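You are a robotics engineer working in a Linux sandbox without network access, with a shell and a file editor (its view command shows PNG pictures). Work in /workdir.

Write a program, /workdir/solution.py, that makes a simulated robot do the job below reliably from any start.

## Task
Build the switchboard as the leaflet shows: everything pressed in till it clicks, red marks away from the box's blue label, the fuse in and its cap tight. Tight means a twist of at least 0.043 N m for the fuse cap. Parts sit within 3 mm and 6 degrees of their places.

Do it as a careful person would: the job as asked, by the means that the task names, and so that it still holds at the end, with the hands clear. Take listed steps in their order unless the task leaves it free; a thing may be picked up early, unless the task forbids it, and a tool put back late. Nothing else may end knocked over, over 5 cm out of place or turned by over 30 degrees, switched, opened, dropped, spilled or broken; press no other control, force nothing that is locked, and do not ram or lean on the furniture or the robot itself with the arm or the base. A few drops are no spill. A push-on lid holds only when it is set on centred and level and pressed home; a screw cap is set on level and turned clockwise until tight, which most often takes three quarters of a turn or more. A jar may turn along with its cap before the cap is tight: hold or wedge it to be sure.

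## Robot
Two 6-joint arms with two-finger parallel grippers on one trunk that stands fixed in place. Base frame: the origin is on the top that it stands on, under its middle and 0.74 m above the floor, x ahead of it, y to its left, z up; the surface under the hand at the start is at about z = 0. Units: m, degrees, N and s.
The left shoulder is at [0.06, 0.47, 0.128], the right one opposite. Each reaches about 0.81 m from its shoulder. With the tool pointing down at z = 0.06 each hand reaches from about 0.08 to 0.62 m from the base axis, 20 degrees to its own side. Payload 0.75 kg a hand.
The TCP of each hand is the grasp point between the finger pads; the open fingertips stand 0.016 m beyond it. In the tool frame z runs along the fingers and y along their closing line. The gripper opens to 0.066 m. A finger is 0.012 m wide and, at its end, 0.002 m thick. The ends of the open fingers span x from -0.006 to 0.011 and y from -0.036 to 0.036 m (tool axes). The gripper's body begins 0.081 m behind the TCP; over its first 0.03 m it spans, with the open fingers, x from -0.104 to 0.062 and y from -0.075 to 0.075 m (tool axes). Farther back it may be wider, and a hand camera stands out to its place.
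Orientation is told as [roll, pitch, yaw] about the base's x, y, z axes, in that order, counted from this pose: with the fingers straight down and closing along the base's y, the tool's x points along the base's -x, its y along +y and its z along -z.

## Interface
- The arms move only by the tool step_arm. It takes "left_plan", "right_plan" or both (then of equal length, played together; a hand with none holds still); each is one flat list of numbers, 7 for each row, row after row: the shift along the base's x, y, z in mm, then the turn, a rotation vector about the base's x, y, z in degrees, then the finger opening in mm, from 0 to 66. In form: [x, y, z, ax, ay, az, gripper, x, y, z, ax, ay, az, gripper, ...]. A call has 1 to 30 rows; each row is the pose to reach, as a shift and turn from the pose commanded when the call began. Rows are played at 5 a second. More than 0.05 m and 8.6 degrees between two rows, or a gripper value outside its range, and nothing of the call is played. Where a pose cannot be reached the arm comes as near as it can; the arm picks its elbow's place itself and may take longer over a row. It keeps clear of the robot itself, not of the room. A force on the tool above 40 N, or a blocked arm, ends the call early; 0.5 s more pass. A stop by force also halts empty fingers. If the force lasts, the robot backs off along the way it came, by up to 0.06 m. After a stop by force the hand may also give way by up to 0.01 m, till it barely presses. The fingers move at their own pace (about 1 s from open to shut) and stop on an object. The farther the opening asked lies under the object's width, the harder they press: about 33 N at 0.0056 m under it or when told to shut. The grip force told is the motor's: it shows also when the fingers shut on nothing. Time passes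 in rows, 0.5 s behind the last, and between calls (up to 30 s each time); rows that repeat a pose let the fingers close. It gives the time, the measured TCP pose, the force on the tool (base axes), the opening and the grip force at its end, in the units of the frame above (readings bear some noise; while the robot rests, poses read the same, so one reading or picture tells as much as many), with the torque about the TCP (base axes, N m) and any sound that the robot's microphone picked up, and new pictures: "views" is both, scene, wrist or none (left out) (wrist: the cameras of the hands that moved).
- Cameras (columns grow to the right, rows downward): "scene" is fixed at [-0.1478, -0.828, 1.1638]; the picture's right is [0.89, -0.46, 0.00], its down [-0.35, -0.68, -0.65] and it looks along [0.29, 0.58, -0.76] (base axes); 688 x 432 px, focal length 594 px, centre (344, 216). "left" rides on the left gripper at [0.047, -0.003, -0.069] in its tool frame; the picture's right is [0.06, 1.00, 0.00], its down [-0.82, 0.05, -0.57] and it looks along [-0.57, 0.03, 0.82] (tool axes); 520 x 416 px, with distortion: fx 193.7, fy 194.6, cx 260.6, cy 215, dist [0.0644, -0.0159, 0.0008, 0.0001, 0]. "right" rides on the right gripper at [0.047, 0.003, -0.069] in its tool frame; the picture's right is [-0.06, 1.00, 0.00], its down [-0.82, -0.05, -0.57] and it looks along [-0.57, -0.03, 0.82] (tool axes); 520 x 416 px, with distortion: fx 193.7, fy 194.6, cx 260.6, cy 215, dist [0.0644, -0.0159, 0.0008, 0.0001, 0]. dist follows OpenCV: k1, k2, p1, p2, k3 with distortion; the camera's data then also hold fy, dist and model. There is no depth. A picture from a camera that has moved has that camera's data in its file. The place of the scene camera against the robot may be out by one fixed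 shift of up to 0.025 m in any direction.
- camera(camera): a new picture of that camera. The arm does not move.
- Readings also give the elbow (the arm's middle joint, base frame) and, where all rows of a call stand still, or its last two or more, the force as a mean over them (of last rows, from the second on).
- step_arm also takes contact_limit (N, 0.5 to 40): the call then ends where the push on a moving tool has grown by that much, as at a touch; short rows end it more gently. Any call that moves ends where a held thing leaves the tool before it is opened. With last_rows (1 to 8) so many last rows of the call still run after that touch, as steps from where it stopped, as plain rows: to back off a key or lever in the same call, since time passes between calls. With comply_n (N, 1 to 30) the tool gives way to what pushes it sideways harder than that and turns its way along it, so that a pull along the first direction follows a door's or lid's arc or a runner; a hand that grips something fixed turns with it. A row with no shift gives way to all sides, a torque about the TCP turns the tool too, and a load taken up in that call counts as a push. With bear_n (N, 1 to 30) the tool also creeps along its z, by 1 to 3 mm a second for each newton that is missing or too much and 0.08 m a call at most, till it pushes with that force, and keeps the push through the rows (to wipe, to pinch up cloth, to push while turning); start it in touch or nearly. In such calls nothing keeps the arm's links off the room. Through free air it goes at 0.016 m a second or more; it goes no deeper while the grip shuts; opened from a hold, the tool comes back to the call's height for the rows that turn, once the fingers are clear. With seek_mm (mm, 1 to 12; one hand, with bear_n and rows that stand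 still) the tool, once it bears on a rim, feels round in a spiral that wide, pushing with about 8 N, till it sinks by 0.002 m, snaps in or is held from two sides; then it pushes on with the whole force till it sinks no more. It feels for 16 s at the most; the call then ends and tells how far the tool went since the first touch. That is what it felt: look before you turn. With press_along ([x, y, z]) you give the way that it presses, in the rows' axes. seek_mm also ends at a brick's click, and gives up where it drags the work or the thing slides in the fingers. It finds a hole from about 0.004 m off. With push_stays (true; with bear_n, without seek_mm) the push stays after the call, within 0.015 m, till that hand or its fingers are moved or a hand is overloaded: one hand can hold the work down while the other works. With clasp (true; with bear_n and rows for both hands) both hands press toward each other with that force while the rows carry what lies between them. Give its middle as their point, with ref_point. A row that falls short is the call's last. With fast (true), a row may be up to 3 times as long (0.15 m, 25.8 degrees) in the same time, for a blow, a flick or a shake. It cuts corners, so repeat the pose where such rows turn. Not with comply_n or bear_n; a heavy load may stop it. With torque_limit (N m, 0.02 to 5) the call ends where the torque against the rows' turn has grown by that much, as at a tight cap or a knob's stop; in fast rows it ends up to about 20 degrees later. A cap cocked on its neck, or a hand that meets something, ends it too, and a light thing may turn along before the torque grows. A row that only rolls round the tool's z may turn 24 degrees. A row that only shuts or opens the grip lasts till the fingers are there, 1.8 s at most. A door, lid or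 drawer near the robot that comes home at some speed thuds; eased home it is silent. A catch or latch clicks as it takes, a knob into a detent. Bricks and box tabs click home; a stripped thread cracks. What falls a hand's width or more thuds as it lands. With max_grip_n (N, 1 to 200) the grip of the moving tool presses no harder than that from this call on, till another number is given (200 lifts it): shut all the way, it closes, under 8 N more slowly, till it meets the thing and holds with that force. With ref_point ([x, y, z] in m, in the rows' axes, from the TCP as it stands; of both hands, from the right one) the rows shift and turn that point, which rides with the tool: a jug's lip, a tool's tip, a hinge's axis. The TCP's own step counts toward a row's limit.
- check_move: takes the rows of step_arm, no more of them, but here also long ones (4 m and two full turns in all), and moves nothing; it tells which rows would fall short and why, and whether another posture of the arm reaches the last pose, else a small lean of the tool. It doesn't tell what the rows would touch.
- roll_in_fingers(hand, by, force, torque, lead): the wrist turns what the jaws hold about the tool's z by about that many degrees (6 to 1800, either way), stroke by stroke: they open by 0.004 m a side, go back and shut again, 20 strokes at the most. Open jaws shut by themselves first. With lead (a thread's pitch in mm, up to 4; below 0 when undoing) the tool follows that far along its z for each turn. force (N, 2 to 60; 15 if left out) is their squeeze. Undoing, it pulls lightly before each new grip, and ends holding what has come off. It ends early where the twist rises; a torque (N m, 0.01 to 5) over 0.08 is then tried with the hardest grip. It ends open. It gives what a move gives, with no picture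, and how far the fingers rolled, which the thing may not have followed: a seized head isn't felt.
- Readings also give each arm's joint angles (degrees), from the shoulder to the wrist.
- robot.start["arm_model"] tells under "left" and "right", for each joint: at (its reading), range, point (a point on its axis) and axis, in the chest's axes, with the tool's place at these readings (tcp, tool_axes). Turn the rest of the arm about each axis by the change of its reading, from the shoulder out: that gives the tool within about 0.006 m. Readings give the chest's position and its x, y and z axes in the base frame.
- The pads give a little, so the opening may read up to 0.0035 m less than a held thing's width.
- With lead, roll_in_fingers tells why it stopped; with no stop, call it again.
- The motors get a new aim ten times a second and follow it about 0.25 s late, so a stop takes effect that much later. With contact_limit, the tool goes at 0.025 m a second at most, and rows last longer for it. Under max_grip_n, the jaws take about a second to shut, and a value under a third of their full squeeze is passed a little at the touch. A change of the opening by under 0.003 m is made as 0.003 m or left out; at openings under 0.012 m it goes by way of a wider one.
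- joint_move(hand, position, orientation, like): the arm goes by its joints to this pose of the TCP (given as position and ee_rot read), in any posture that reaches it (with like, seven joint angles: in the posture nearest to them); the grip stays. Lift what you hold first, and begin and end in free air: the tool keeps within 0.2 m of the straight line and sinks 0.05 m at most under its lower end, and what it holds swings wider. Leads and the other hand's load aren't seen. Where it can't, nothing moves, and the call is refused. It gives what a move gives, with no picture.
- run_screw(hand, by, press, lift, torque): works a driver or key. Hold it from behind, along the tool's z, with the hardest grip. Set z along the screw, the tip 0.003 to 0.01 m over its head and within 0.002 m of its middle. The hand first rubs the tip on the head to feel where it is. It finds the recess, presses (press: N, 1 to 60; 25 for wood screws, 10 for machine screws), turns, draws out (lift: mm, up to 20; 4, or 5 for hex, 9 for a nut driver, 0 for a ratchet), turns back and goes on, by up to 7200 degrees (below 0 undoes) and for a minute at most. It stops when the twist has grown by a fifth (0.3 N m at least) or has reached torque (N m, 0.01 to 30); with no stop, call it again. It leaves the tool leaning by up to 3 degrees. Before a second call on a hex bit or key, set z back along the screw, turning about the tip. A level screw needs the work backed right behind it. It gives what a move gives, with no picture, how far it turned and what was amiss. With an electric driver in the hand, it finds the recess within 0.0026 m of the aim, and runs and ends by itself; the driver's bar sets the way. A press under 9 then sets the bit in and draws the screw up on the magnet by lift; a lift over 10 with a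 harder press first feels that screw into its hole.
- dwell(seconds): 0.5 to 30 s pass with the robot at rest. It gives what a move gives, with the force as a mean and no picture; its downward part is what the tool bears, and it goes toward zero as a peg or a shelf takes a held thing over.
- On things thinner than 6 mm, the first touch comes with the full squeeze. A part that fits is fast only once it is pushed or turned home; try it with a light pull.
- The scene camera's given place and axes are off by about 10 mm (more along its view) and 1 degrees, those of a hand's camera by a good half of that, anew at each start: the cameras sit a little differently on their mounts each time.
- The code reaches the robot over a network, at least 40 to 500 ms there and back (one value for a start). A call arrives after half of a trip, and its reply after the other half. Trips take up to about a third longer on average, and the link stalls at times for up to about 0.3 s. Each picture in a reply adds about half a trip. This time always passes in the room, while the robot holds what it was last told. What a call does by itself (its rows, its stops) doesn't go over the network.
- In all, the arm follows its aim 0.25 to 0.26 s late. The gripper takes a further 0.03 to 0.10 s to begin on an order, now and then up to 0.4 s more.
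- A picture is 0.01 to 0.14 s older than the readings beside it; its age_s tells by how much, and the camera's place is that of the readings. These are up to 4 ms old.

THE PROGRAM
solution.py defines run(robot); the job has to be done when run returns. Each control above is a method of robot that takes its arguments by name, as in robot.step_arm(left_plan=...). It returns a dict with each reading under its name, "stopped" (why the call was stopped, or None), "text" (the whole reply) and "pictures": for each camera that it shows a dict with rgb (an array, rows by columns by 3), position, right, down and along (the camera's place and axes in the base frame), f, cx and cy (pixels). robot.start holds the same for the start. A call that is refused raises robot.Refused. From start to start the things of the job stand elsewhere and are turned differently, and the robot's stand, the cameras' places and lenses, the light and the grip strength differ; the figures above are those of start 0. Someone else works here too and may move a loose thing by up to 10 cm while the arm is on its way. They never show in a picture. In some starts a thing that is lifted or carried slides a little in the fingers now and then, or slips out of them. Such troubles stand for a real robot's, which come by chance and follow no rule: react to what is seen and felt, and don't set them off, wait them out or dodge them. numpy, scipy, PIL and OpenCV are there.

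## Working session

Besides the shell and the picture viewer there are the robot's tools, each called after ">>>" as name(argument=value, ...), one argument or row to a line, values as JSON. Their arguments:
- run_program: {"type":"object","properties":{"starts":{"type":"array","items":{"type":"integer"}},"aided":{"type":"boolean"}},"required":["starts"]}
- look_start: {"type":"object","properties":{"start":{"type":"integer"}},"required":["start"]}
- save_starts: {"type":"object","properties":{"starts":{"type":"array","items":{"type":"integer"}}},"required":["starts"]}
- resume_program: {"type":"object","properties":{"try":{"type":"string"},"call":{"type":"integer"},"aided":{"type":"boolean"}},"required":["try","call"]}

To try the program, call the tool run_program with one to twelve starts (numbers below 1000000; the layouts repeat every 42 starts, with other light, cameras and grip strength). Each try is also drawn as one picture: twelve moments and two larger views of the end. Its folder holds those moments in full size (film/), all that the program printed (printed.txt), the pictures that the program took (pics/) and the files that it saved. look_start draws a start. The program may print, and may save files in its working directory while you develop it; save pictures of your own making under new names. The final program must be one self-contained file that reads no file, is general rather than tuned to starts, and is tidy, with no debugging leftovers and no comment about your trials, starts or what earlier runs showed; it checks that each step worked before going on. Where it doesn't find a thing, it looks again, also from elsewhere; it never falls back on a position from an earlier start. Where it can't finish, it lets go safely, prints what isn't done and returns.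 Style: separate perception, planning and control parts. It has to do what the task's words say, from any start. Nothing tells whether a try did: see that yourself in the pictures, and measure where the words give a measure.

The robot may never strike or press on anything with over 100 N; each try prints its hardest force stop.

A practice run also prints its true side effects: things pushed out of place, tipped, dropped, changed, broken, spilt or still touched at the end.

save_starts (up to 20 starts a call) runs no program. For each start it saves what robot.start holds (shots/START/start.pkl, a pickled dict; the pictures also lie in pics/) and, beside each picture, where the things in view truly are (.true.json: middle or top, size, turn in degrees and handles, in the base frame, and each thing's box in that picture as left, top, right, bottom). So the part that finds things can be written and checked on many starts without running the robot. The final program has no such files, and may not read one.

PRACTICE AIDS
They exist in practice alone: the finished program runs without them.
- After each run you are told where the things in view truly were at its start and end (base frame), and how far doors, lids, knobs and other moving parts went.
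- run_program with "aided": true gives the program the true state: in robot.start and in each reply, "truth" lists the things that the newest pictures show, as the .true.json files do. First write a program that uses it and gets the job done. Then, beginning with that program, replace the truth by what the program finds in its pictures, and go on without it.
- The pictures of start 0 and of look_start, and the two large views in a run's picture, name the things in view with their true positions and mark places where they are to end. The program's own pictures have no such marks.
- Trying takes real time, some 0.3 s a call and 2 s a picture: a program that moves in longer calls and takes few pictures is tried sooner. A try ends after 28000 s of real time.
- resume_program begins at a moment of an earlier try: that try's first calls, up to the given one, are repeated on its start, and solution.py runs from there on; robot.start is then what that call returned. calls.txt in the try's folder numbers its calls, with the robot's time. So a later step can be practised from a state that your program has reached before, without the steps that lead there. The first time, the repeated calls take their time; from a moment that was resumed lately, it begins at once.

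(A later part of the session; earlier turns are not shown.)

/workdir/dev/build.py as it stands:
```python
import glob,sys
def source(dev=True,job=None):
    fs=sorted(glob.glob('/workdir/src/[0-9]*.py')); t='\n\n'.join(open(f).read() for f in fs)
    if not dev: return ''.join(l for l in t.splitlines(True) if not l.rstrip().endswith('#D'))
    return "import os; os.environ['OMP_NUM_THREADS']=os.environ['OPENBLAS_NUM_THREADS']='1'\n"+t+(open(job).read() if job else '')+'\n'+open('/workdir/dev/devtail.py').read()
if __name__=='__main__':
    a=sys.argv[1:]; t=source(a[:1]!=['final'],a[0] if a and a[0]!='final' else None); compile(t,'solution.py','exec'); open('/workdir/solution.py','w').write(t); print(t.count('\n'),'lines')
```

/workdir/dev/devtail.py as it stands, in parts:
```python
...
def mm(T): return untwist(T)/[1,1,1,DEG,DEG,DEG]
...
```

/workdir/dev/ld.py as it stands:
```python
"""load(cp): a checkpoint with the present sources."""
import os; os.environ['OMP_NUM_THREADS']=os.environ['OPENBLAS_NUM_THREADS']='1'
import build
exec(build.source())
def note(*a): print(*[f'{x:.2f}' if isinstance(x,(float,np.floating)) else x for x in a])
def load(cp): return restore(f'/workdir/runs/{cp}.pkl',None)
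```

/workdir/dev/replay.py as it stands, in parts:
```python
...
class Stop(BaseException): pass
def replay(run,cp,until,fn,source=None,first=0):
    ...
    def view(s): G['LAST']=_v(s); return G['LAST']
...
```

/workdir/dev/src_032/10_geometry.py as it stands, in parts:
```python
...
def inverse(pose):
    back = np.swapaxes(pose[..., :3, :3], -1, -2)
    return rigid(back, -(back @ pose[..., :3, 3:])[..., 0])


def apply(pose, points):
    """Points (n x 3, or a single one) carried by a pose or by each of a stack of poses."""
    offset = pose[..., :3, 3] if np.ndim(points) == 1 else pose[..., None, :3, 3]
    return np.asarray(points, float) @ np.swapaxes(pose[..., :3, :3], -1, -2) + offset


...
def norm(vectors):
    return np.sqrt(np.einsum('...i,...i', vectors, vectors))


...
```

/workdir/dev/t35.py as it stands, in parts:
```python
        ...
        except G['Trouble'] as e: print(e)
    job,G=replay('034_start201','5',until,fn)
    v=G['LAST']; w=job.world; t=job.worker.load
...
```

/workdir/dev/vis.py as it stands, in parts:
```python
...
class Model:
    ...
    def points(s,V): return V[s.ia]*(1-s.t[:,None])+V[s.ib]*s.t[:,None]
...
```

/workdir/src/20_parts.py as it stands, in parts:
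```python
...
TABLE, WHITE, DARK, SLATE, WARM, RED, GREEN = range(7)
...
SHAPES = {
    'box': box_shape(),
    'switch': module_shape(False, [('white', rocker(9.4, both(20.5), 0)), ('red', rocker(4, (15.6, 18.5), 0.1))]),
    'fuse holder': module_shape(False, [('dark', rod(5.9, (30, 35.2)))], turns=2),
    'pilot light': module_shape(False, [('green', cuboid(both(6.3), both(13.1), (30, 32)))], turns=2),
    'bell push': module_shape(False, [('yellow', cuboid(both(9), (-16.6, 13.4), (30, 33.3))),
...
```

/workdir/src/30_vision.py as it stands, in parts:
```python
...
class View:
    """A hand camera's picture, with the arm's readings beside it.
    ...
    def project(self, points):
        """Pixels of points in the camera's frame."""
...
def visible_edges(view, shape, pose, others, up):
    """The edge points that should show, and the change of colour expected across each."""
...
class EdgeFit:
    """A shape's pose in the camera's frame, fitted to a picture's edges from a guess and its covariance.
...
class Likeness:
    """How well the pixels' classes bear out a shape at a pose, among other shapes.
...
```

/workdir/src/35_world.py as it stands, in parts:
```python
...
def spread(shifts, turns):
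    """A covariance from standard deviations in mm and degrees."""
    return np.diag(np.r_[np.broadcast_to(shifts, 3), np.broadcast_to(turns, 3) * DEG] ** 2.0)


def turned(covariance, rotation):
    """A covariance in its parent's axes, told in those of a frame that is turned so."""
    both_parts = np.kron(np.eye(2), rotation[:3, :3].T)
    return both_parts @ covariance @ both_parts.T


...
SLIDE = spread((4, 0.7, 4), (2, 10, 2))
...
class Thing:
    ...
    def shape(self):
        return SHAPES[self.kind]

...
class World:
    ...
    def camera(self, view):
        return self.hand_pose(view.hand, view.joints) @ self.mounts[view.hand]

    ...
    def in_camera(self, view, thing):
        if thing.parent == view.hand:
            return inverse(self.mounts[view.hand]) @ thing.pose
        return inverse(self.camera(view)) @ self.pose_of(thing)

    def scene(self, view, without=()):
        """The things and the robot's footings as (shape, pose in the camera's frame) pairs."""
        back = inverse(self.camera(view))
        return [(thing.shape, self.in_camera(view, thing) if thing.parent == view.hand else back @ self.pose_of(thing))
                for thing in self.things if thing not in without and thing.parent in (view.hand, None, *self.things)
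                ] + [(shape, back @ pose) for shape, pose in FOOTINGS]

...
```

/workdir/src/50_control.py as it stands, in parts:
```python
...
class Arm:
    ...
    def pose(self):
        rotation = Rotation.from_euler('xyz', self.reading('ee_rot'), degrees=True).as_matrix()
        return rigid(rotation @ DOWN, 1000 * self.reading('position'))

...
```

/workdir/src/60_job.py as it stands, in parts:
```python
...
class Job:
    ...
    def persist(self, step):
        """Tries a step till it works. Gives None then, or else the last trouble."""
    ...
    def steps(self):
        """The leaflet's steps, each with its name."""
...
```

View /workdir/dev/m1.png

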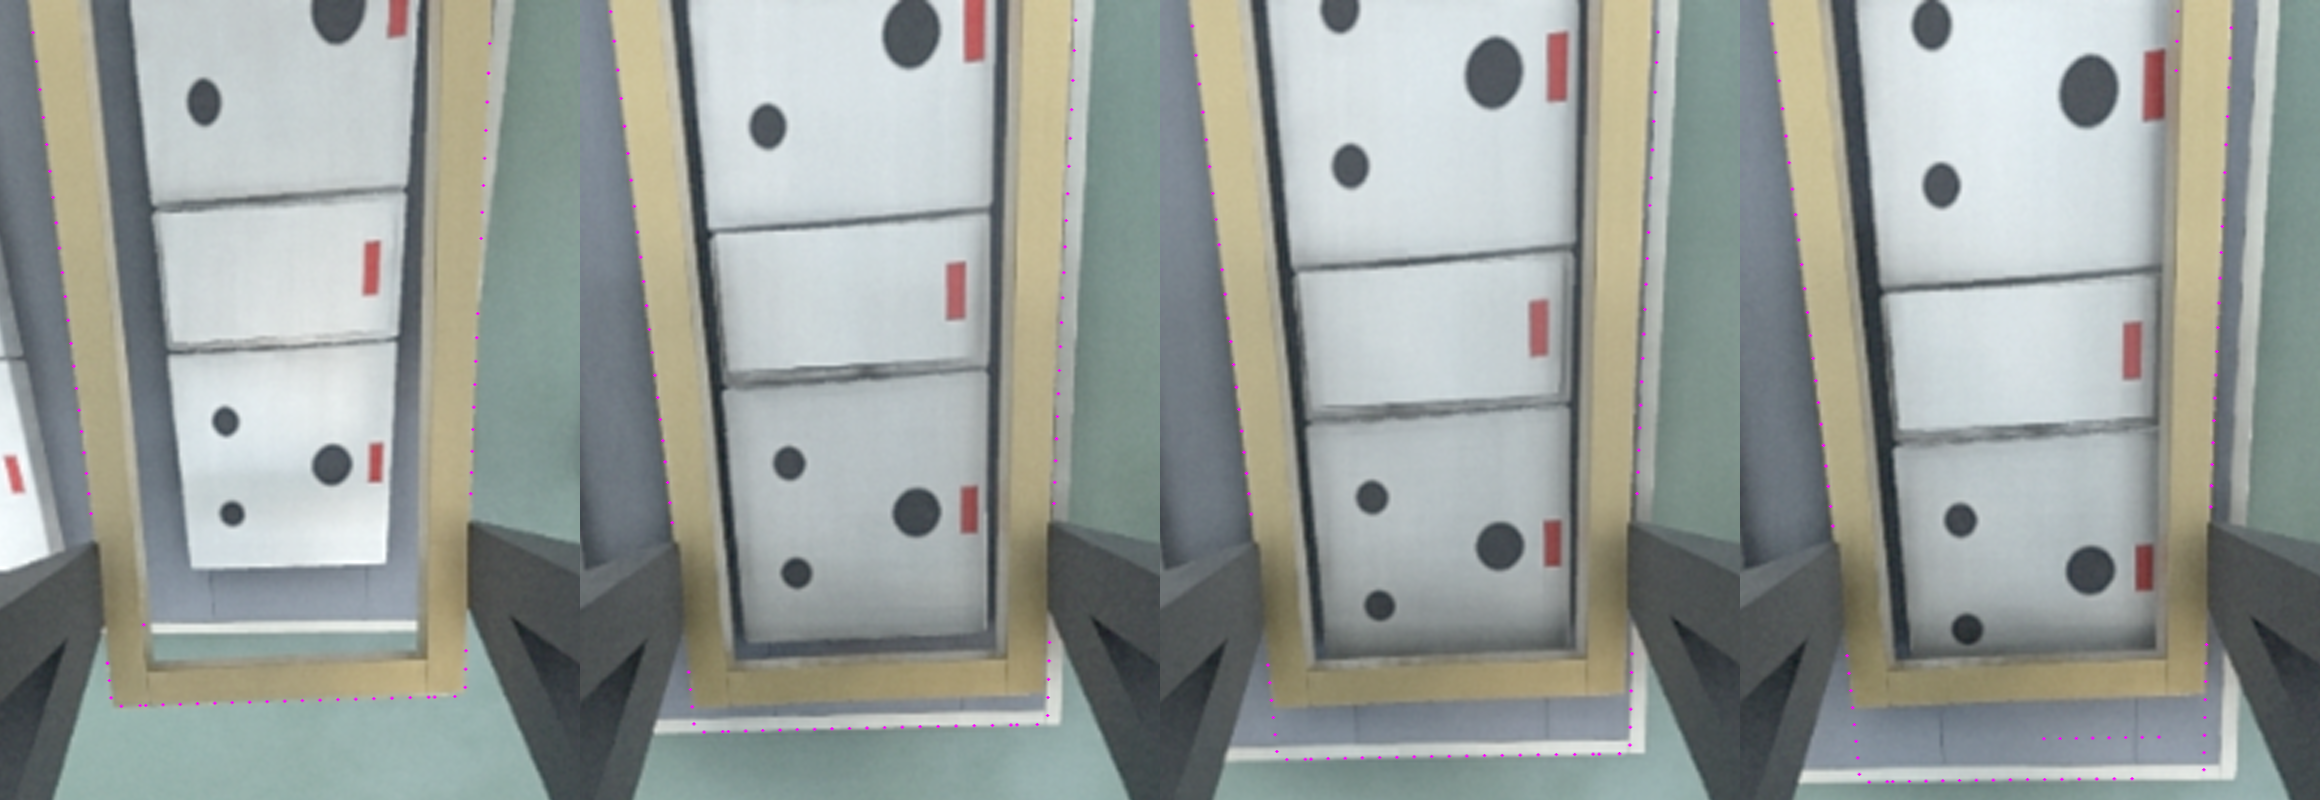

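```bash
cd /workdir/dev; cat > t36.py <<'E'
from replay import *
import numpy as np
cases=[]
def collect(run,cp,until):
    def fn(job,G):
        job.worker.troubles=G['Trouble'],
        W=G['World']; old=W.sweep
        def sweep(s,view,*a,**k):
            for t in s.things:
                if t.kind=='frame' and (t.parent==view.hand or t.parent is None and np.linalg.norm(s.in_camera(view,t)[:3,3])<330):
                    others=[(next((k for k,x in G['SHAPES'].items() if x is sh),None),p) for sh,p in s.scene(view,[t])]
                    cases.append(dict(run=run,n=G['DEV'].n,view=dict(view.__dict__),pose=s.in_camera(view,t),own=t.pose.copy(),held=t.parent is not None,others=[o for o in others if o[0]],up=s.camera(view)[2,:3],mount=s.mounts[view.hand]))
            return old(s,view,*a,**k)
        W.sweep=sweep
        for _,st in list(job.steps())[-5:-3]: job.persist(st)
    replay(run,cp,until,fn)
for run in ('034_start201','034_start166','034_start140'): collect(run,'5',1080 if '201' in run else 857 if '166' in run else 9999)
for c in cases: c['view']['image']=c['view']['image'].astype(np.float16)
pickle.dump(cases,open('/tmp/frames.pkl','wb')); print(len(cases))
E
python t36.py; cd ..; dev/e <<'E'
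sub(V,"""    depth, colour = depth.reshape(4, -1)[:2] - points[:, 2], colour.reshape(4, -1, 3)
""","""    if (shape.classes == WARM).all():  # hue alone sets these off from everything behind them
        colour -= colour.mean(1, keepdims=True)
    depth, colour = depth.reshape(4, -1)[:2] - points[:, 2], colour.reshape(4, -1, 3)
""")
E
cd dev; cat > t37.py <<'E'
from ld import *
import pickle,sys
cases=pickle.load(open('/tmp/frames.pkl','rb')); ims=[]
for c in cases:
    v=View.__new__(View); v.__dict__=c['view']; v.image=v.image.astype(np.float32)
    others=[(SHAPES[k],p) for k,p in c['others']]
    if Likeness(v,SHAPES['frame'],c['pose'],others).shown<0.25: continue
    cov=turned(SLIDE,c['own']) if c['held'] else spread(1,0.5)
    f=EdgeFit(v,SHAPES['frame'],c['pose'],cov,others,c['up'])
    print(c['run'][4:],c['n'],'H' if c['held'] else 'T',round(f.score,2),int(f.length),mm(c['mount']@f.pose) if c['held'] else mm(inverse(c['pose'])@f.pose))
    if '201' in c['run'] and c['n'] in map(int,sys.argv[1:]) and (c['held'] or c['n'] in (747,)):
        img=cv2.resize((255*np.clip(v.image[:,:,::-1]/220,0,1)**.6).astype(np.uint8),None,fx=3,fy=3,interpolation=cv2.INTER_CUBIC)
        i,_=visible_edges(v,SHAPES['frame'],f.pose,others,c['up'])
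        for p in v.project(apply(f.pose,SHAPES['frame'].points[i])): cv2.circle(img,tuple(int(x) for x in ((p+.5)*3-.5)*8),12,(255,0,255),-1,cv2.LINE_AA,3)
        ims.append(img[0:800,520:1100])
cv2.imwrite('m1.png',np.hstack(ims))
E
python t37.py 747 751 760 899
```

```text
78
start201 745 T 0.84 894 [-0.91 -0.49  1.59 -0.12  0.13 -0.11]
start201 747 T 0.75 991 [0.07 0.38 0.37 0.07 0.12 0.01]
start201 751 H 0.6 790 [ 53.38   0.1   27.87 175.62  -0.08  12.96]
start201 756 H 0.69 1025 [ 47.79   0.14  39.45 175.82  -0.02  34.4 ]
start201 756 T 0.99 486 [ 0.48  0.1  -0.3  -0.3   0.1   0.12]
start201 758 H 0.61 1026 [ 47.79   0.19  39.4  175.98   0.15  34.16]
start201 758 T 0.99 329 [ 0.16  0.32 -0.35 -0.3  -0.   -0.05]
start201 760 H 0.78 1025 [ 47.77   0.02  39.25 175.24  -0.22  33.71]
start201 762 H 0.76 1025 [ 47.72   0.02  39.24 174.79  -0.41  33.75]
start201 764 H 0.59 1158 [ 30.25   0.    31.94 172.29  -0.99  34.04]
start201 766 H 0.79 1028 [ 47.84   0.06  39.16 175.06  -0.34  33.73]
start201 817 H 0.78 1033 [ 46.15   0.18  41.69 173.33  -0.41  39.42]
start201 833 H 0.7 1027 [  46.32    0.39   41.99 -174.28   -0.92  -40.17]
start201 838 T 0.99 999 [ 0.08 -0.13  0.6   0.05  0.1  -0.06]
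start201 843 T 0.95 1294 [-0.02 -0.58  0.44  0.22 -0.19 -0.02]
start201 845 T 0.99 1319 [-0.87 -0.13  0.33 -0.04 -0.08  0.06]
start201 849 H 0.7 1250 [  1.43  -0.07  20.84  -0.4  172.27  -0.47]
start201 859 T 0.89 1199 [-0.34 -0.33  0.5  -0.   -0.03 -0.1 ]
start201 861 T 0.86 1271 [-0.29  0.11  0.52  0.06 -0.14 -0.01]
start201 867 H 0.63 1284 [  2.55   0.06  19.84  -0.   179.92   0.02]
start201 872 H 0.68 1270 [   2.27    0.09   19.88    0.08 -179.98   -0.3 ]
start201 877 T 0.97 1212 [ 0.14 -0.18  0.82  0.08 -0.07 -0.05]
start201 886 T 0.97 1093 [-0.99  0.11  0.44 -0.01  0.27 -0.16]
start201 888 T 0.92 1214 [-0.63  0.02  0.32 -0.02  0.01 -0.11]
start201 894 H 0.57 1216 [  3.24  -0.03  18.87  -0.22 179.93   0.29]
start201 897 H 0.67 1042 [  3.27  -0.    18.87  -0.13 179.81   0.15]
start201 899 H 0.73 1208 [  4.01   0.02  18.61  -0.01 179.57  -0.11]
start201 912 H 0.73 1134 [  3.51  -0.03  18.64  -0.19 179.71  -0.01]
start201 927 T 0.4 1192 [ 0.55 -1.21  1.94  0.01 -0.62 -0.09]
start201 930 T 0.44 924 [ 1.83 -0.71  1.77  0.07 -0.08  0.05]
start201 932 T 0.42 1004 [ 0.71 -0.87  2.89  0.1   0.04 -0.01]
start201 936 H 0.73 1203 [ 26.07  -2.32  14.24  -1.42 169.57  25.53]
start201 938 H 0.74 1177 [ 24.4   -2.4   14.19  -1.8  170.63  25.94]
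start201 940 H 0.73 1178 [ 26.    -1.87  13.39  -1.73 171.14  23.58]
start201 942 H 0.75 1354 [ 25.79  -1.85  13.38  -1.74 171.81  22.85]
start201 944 H 0.53 1346 [ 28.54  -3.12  13.79   0.79 172.04 -20.37]
start201 946 H 0.52 942 [ 39.22  -2.56  17.39  -0.54 173.74  -1.02]
start201 1002 H 0.56 813 [ 51.75  -2.68  16.68  -0.96 176.24  -1.13]
start201 1004 H 0.55 816 [ 50.56  -2.72  16.63  -0.9  176.25  -1.68]
start201 1019 H 0.48 988 [ 55.23  -3.82  13.53  -0.99 177.14 -22.91]
start201 1024 T 0.89 832 [ 0.   -0.59  0.82  0.12 -0.01  1.78]
start201 1032 T 0.48 1329 [-0.05  0.17  0.23  0.02 -0.02  0.07]
start201 1037 T 0.95 1322 [-0.01 -0.17  0.51  0.13 -0.04  0.03]
start201 1039 T 0.97 1278 [-0.06 -0.04  0.4   0.09  0.07  0.01]
start201 1043 H 0.77 1299 [  2.82   0.06  19.83  -0.13 172.52   0.16]
start201 1047 H 0.62 1237 [  2.29   0.12  19.99  -0.05 172.62   0.11]
start201 1049 H 0.65 1292 [  2.43   0.12  19.86  -0.04 172.63   0.14]
start201 1056 H 0.91 1129 [  2.72   0.11  19.58  -0.05 172.06   0.03]
start166 829 T 0.86 963 [ 0.07  0.07  0.68 -0.08  0.08 -0.15]
start166 831 T 0.86 1028 [-0.1  -0.04  0.71  0.1  -0.04 -0.16]
start166 835 H 0.75 921 [  47.49    0.71   34.99 -177.96   -0.15  -24.43]
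start166 838 H 0.71 951 [ 48.97  -0.27  32.53 177.96  -0.56  22.41]
start166 840 H 0.72 927 [ 49.04  -0.09  33.14 178.36   0.14  23.98]
start166 842 H 0.73 950 [ 48.89  -0.2   33.01 177.95  -0.33  23.26]
start166 844 H 0.73 931 [  49.27   -0.04   32.98 -178.26   -0.28  -23.9 ]
start166 849 H 0.89 1003 [ 49.32  -0.09  31.89 178.41  -0.24  21.76]
start140 731 T 0.78 1120 [-0.67 -0.11  0.68 -0.15  0.03 -0.06]
start140 733 T 0.8 1233 [-0.5  -0.15  0.27 -0.02 -0.02 -0.02]
start140 737 H 0.66 1134 [  2.96  -0.06  20.29   0.48 179.93   0.42]
start140 739 H 0.67 1125 [   2.96   -0.03   20.28   -0.46 -179.96   -0.6 ]
start140 741 H 0.78 1111 [   3.13   -0.     20.26   -0.43 -179.97   -1.04]
start140 755 H 0.93 1140 [  2.95  -0.    20.11   0.37 179.91   0.37]
start140 767 T 0.93 1222 [-0.16 -0.39  0.53 -0.04 -0.06  0.04]
start140 769 T 0.96 1337 [-0.31  0.3   0.24 -0.3  -0.06 -0.05]
start140 773 H 0.71 1027 [  1.54   0.06  20.5   -0.11 172.38   0.36]
start140 775 H 0.72 844 [  1.21   0.08  20.5   -0.06 172.48   0.25]
start140 777 H 0.85 1008 [  1.68   0.07  20.49  -0.12 172.38   0.31]
start140 788 H 0.97 933 [  1.29  -0.03  20.24  -0.01 172.81  -0.45]
```

View /workdir/dev/m1.png

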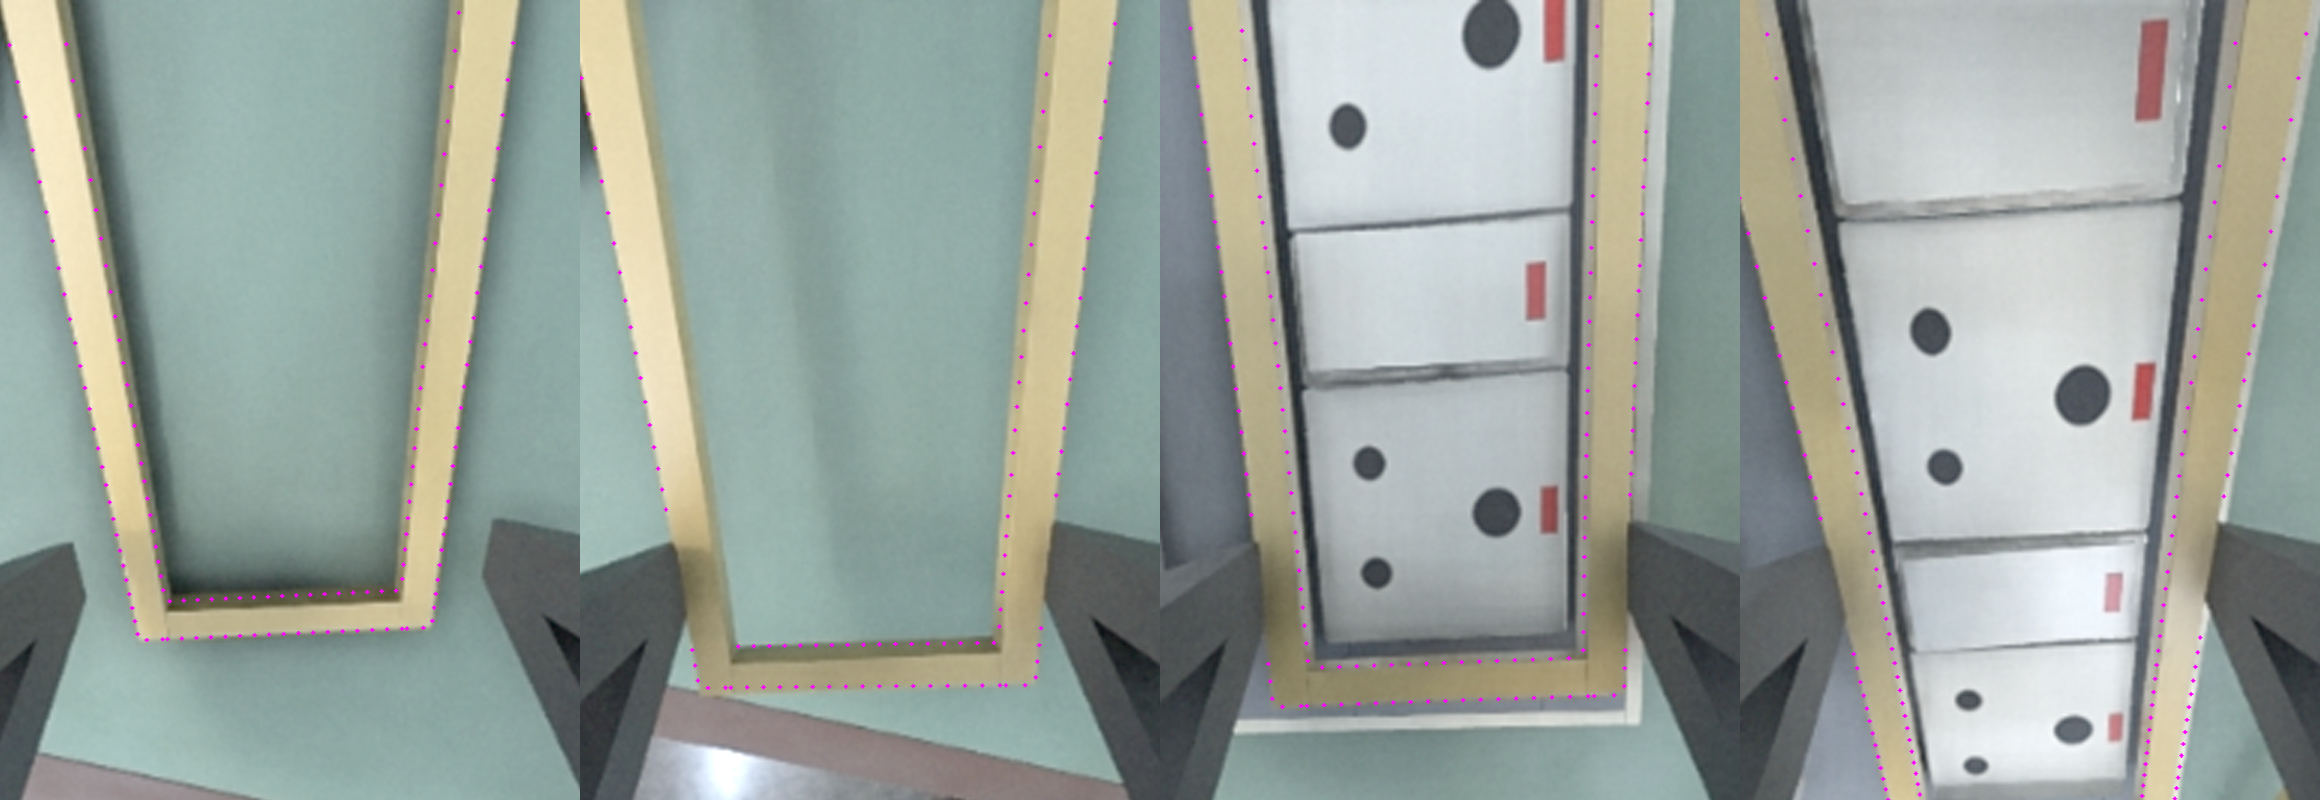

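```bash
cd /workdir; dev/e <<'E'
sub(V,"""    if (shape.classes == WARM).all():  # hue alone sets these off from everything behind them
""","""    if shape.by_hue:
""")
sub(P,'''    """A part as painted convex solids, with points along its edges and the ways in which it can rest."""

    def __init__(self, solids, rests, turns=1, spacing=2.0):
        self.turns, self.paints = turns, [paint for paint, _ in solids]
''','''    """A part as painted convex solids, with points along its edges and the ways in which it can rest.

    With by_hue it is sought by its outer edges alone, and by their change of hue rather than of brightness.
    """

    def __init__(self, solids, rests, turns=1, spacing=2.0, by_hue=False):
        self.turns, self.by_hue, self.paints = turns, by_hue, [paint for paint, _ in solids]
''')
sub(P,"""        edges = np.array(edges)
""","""        edges = np.array(edges)
        if by_hue:
            edges = edges[(np.abs(edges[:, 0, :2]) > self.high[:2] - 0.1).any(1)]
""")
sub(P,"turns=2, spacing=3.0)","turns=2, spacing=2.5, by_hue=True)")
E
cd dev; python t37.py 747 751 760 899 | awk '{print $1,$2,$3,$4,$5,$6,$7,$8,$9,$10,$11,$12}'
```

```text
start201 745 T 1.0 468 [-0.91 -0.53 1.55 0.01 0.16 -0.1 ]
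start201 747 T 1.0 524 [0.03 0.37 0.28 0.05 0.13 0.02] 
start201 751 H 1.0 497 [ 52.65 0.18 27.89 178.68 0.22 13.16]
start201 756 H 1.0 500 [ 47.73 0.15 39.58 175.93 0.09 34.55]
start201 756 T 1.0 238 [ 0.53 0.12 -0.12 -0.29 -0.07 -0.04]
start201 758 H 1.0 501 [ 47.77 0.19 39.49 176.07 0.21 34.32]
start201 758 T 1.0 196 [ 0.06 0.29 -0.14 -0.3 -0.05 -0.04]
start201 760 H 1.0 500 [ 47.72 0.15 39.55 176.15 0.27 34.41]
start201 762 H 1.0 500 [ 47.69 0.14 39.57 175.86 0.14 34.47]
start201 764 H 1.0 501 [ 47.79 0.18 39.47 175.82 0.1 34.67]
start201 766 H 1.0 501 [ 47.81 0.17 39.5 175.81 0.12 34.43]
start201 817 H 1.0 504 [ 46.16 0.26 41.94 174.55 0.18 40.1
start201 833 H 1.0 503 [ 46.05 0.29 42.06 174.45 0.11 40.24]
start201 838 T 1.0 523 [ 0.05 -0.12 0.75 0.09 0.18 -0.07]
start201 843 T 1.0 706 [ 0.03 -0.54 0.44 0.25 -0.16 -0.02]
start201 845 T 1.0 648 [-0.1 -0.11 0.04 0.02 0. 0.07] 
start201 849 H 1.0 623 [ 1.21 -0.07 20.88 -0.41 172.29 -0.2
start201 859 T 1.0 581 [-0.39 -0.32 0.62 -0.12 -0.14 -0.13] 
start201 861 T 1.0 643 [-0.28 0.13 0.51 0.05 -0.21 0.02] 
start201 867 H 1.0 621 [ 2.37 0.08 19.86 -0.01 179.93 0.35]
start201 872 H 1.0 633 [ 2.17 0.08 19.89 -0.07 179.99 0.36]
start201 877 T 1.0 597 [ 0.19 -0.18 0.98 0.17 0.01 -0.04]
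start201 886 T 1.0 572 [-0.98 0.11 0.37 0.11 0.14 -0.16] 
start201 888 T 1.0 626 [-0.35 0.01 0.19 0.09 0. -0.11] 
start201 894 H 1.0 588 [ 2.98 -0.04 18.89 -0.23 179.94 0.15]
start201 897 H 1.0 588 [ 3.01 -0.01 18.88 -0.14 179.85 -0.04]
start201 899 H 0.99 592 [ 3.34 -0.01 18.76 -0.06 179.74 -0.23]
start201 912 H 1.0 589 [ 3.02 -0.04 18.81 -0.18 179.83 -0.18]
start201 927 T 0.7 654 [ 1.34 -1.59 3.58 -0.06 -0.08 0.05]
start201 930 T 0.85 486 [ 0.48 -1.23 3.8 0.03 -0.32 -0.02]
start201 932 T 0.83 534 [-0.05 -1.39 4.62 -0. -0.22 -0.09] 
start201 936 H 0.8 574 [ 25.03 -2.57 16.27 -0.19 172.66 1.27]
start201 938 H 0.8 567 [ 27.3 -2.57 16.54 -0.28 172.73 1.02]
start201 940 H 0.81 572 [ 27.47 -2.65 16.52 -0.17 172.66 -0.86]
start201 942 H 0.8 572 [ 27.1 -2.61 16.26 -0.32 173.21 -0.97]
start201 944 H 0.81 559 [ 30.52 -2.68 16.56 -0.23 173.15 -3.48]
start201 946 H 0.92 527 [ 46.88 -2.5 18.25 -0.53 173.76 -1.
start201 1002 H 0.91 517 [ 51.75 -2.68 16.7 -0.95 176.22 -1.
start201 1004 H 0.9 481 [ 57.57 -2.64 17.07 -0.88 176.29 -1.79]
start201 1019 H 0.76 491 [ 55.79 -2.65 15.34 -1.33 178.28 -1.05]
start201 1024 T 0.81 480 [-0.01 -0.56 0.71 -0.01 -0.03 1.75] 
start201 1032 T 0.47 727 [ 0.04 0.17 0.61 -0. -0.03 0.08]
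start201 1037 T 1.0 724 [ 0.11 -0.15 0.67 0.18 0.08 0.05]
start201 1039 T 1.0 674 [-0.12 0.01 0.36 -0.09 -0.09 -0.03] 
start201 1043 H 1.0 644 [ 2.48 0.07 19.87 -0.14 172.53 0.24]
start201 1047 H 1.0 640 [ 2.08 0.11 19.93 -0.01 172.66 -0.11]
start201 1049 H 1.0 642 [ 2.21 0.1 19.86 -0.05 172.66 0.01]
start201 1056 H 1.0 644 [ 2.34 0.11 19.69 -0.03 172.13 -0.02]
start166 829 T 1.0 510 [ 0.01 0.1 0.8 -0.06 0.09 -0.13]
start166 831 T 1.0 543 [-0.13 0.01 0.54 -0.03 0.08 -0.14] 
start166 835 H 1.0 497 [ 48.79 -0.06 33.08 178.43 -0.1 23.64]
start166 838 H 1.0 503 [ 48.89 -0.04 33.1 178.44 -0.03 23.6
start166 840 H 1.0 503 [ 48.89 -0.09 33.11 178.3 -0.09 23.42]
start166 842 H 1.0 503 [ 48.84 -0.11 33.24 178.23 -0.14 23.72]
start166 844 H 1.0 504 [ 49.04 -0.06 32.94 178.49 -0.02 23.14]
start166 849 H 1.0 508 [ 49.24 -0.03 32.25 178.38 -0.1 22.2
start140 731 T 1.0 579 [-0.73 -0.11 0.73 -0.25 -0.06 -0.05] 
start140 733 T 1.0 649 [-0.41 -0.17 0.22 0.07 -0.08 -0.01] 
start140 737 H 1.0 615 [ 2.71 -0.06 20.3 0.48 179.95 0.36]
start140 739 H 1.0 614 [ 2.65 -0.05 20.29 -0.46 -179.94 -0.29]
start140 741 H 1.0 615 [ 2.73 -0.05 20.28 -0.43 -179.95 -0.28]
start140 755 H 1.0 612 [ 2.82 -0.05 20.25 0.39 179.86 0.28]
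start140 767 T 1.0 686 [-0.15 -0.43 0.5 0.05 -0.11 0.04] 
start140 769 T 1.0 644 [ 0.24 0.27 0.05 -0.19 0.01 -0.06]
start140 773 H 1.0 613 [ 1.32 0.04 20.48 -0.11 172.37 0.03]
start140 775 H 1.0 424 [ 1.23 0.06 20.48 -0.08 172.43 0.1
start140 777 H 1.0 616 [ 1.17 0.06 20.48 -0.08 172.43 -0.05]
start140 788 H 1.0 617 [ 1.24 0.03 20.35 -0.1 172.71 -0.02]
```

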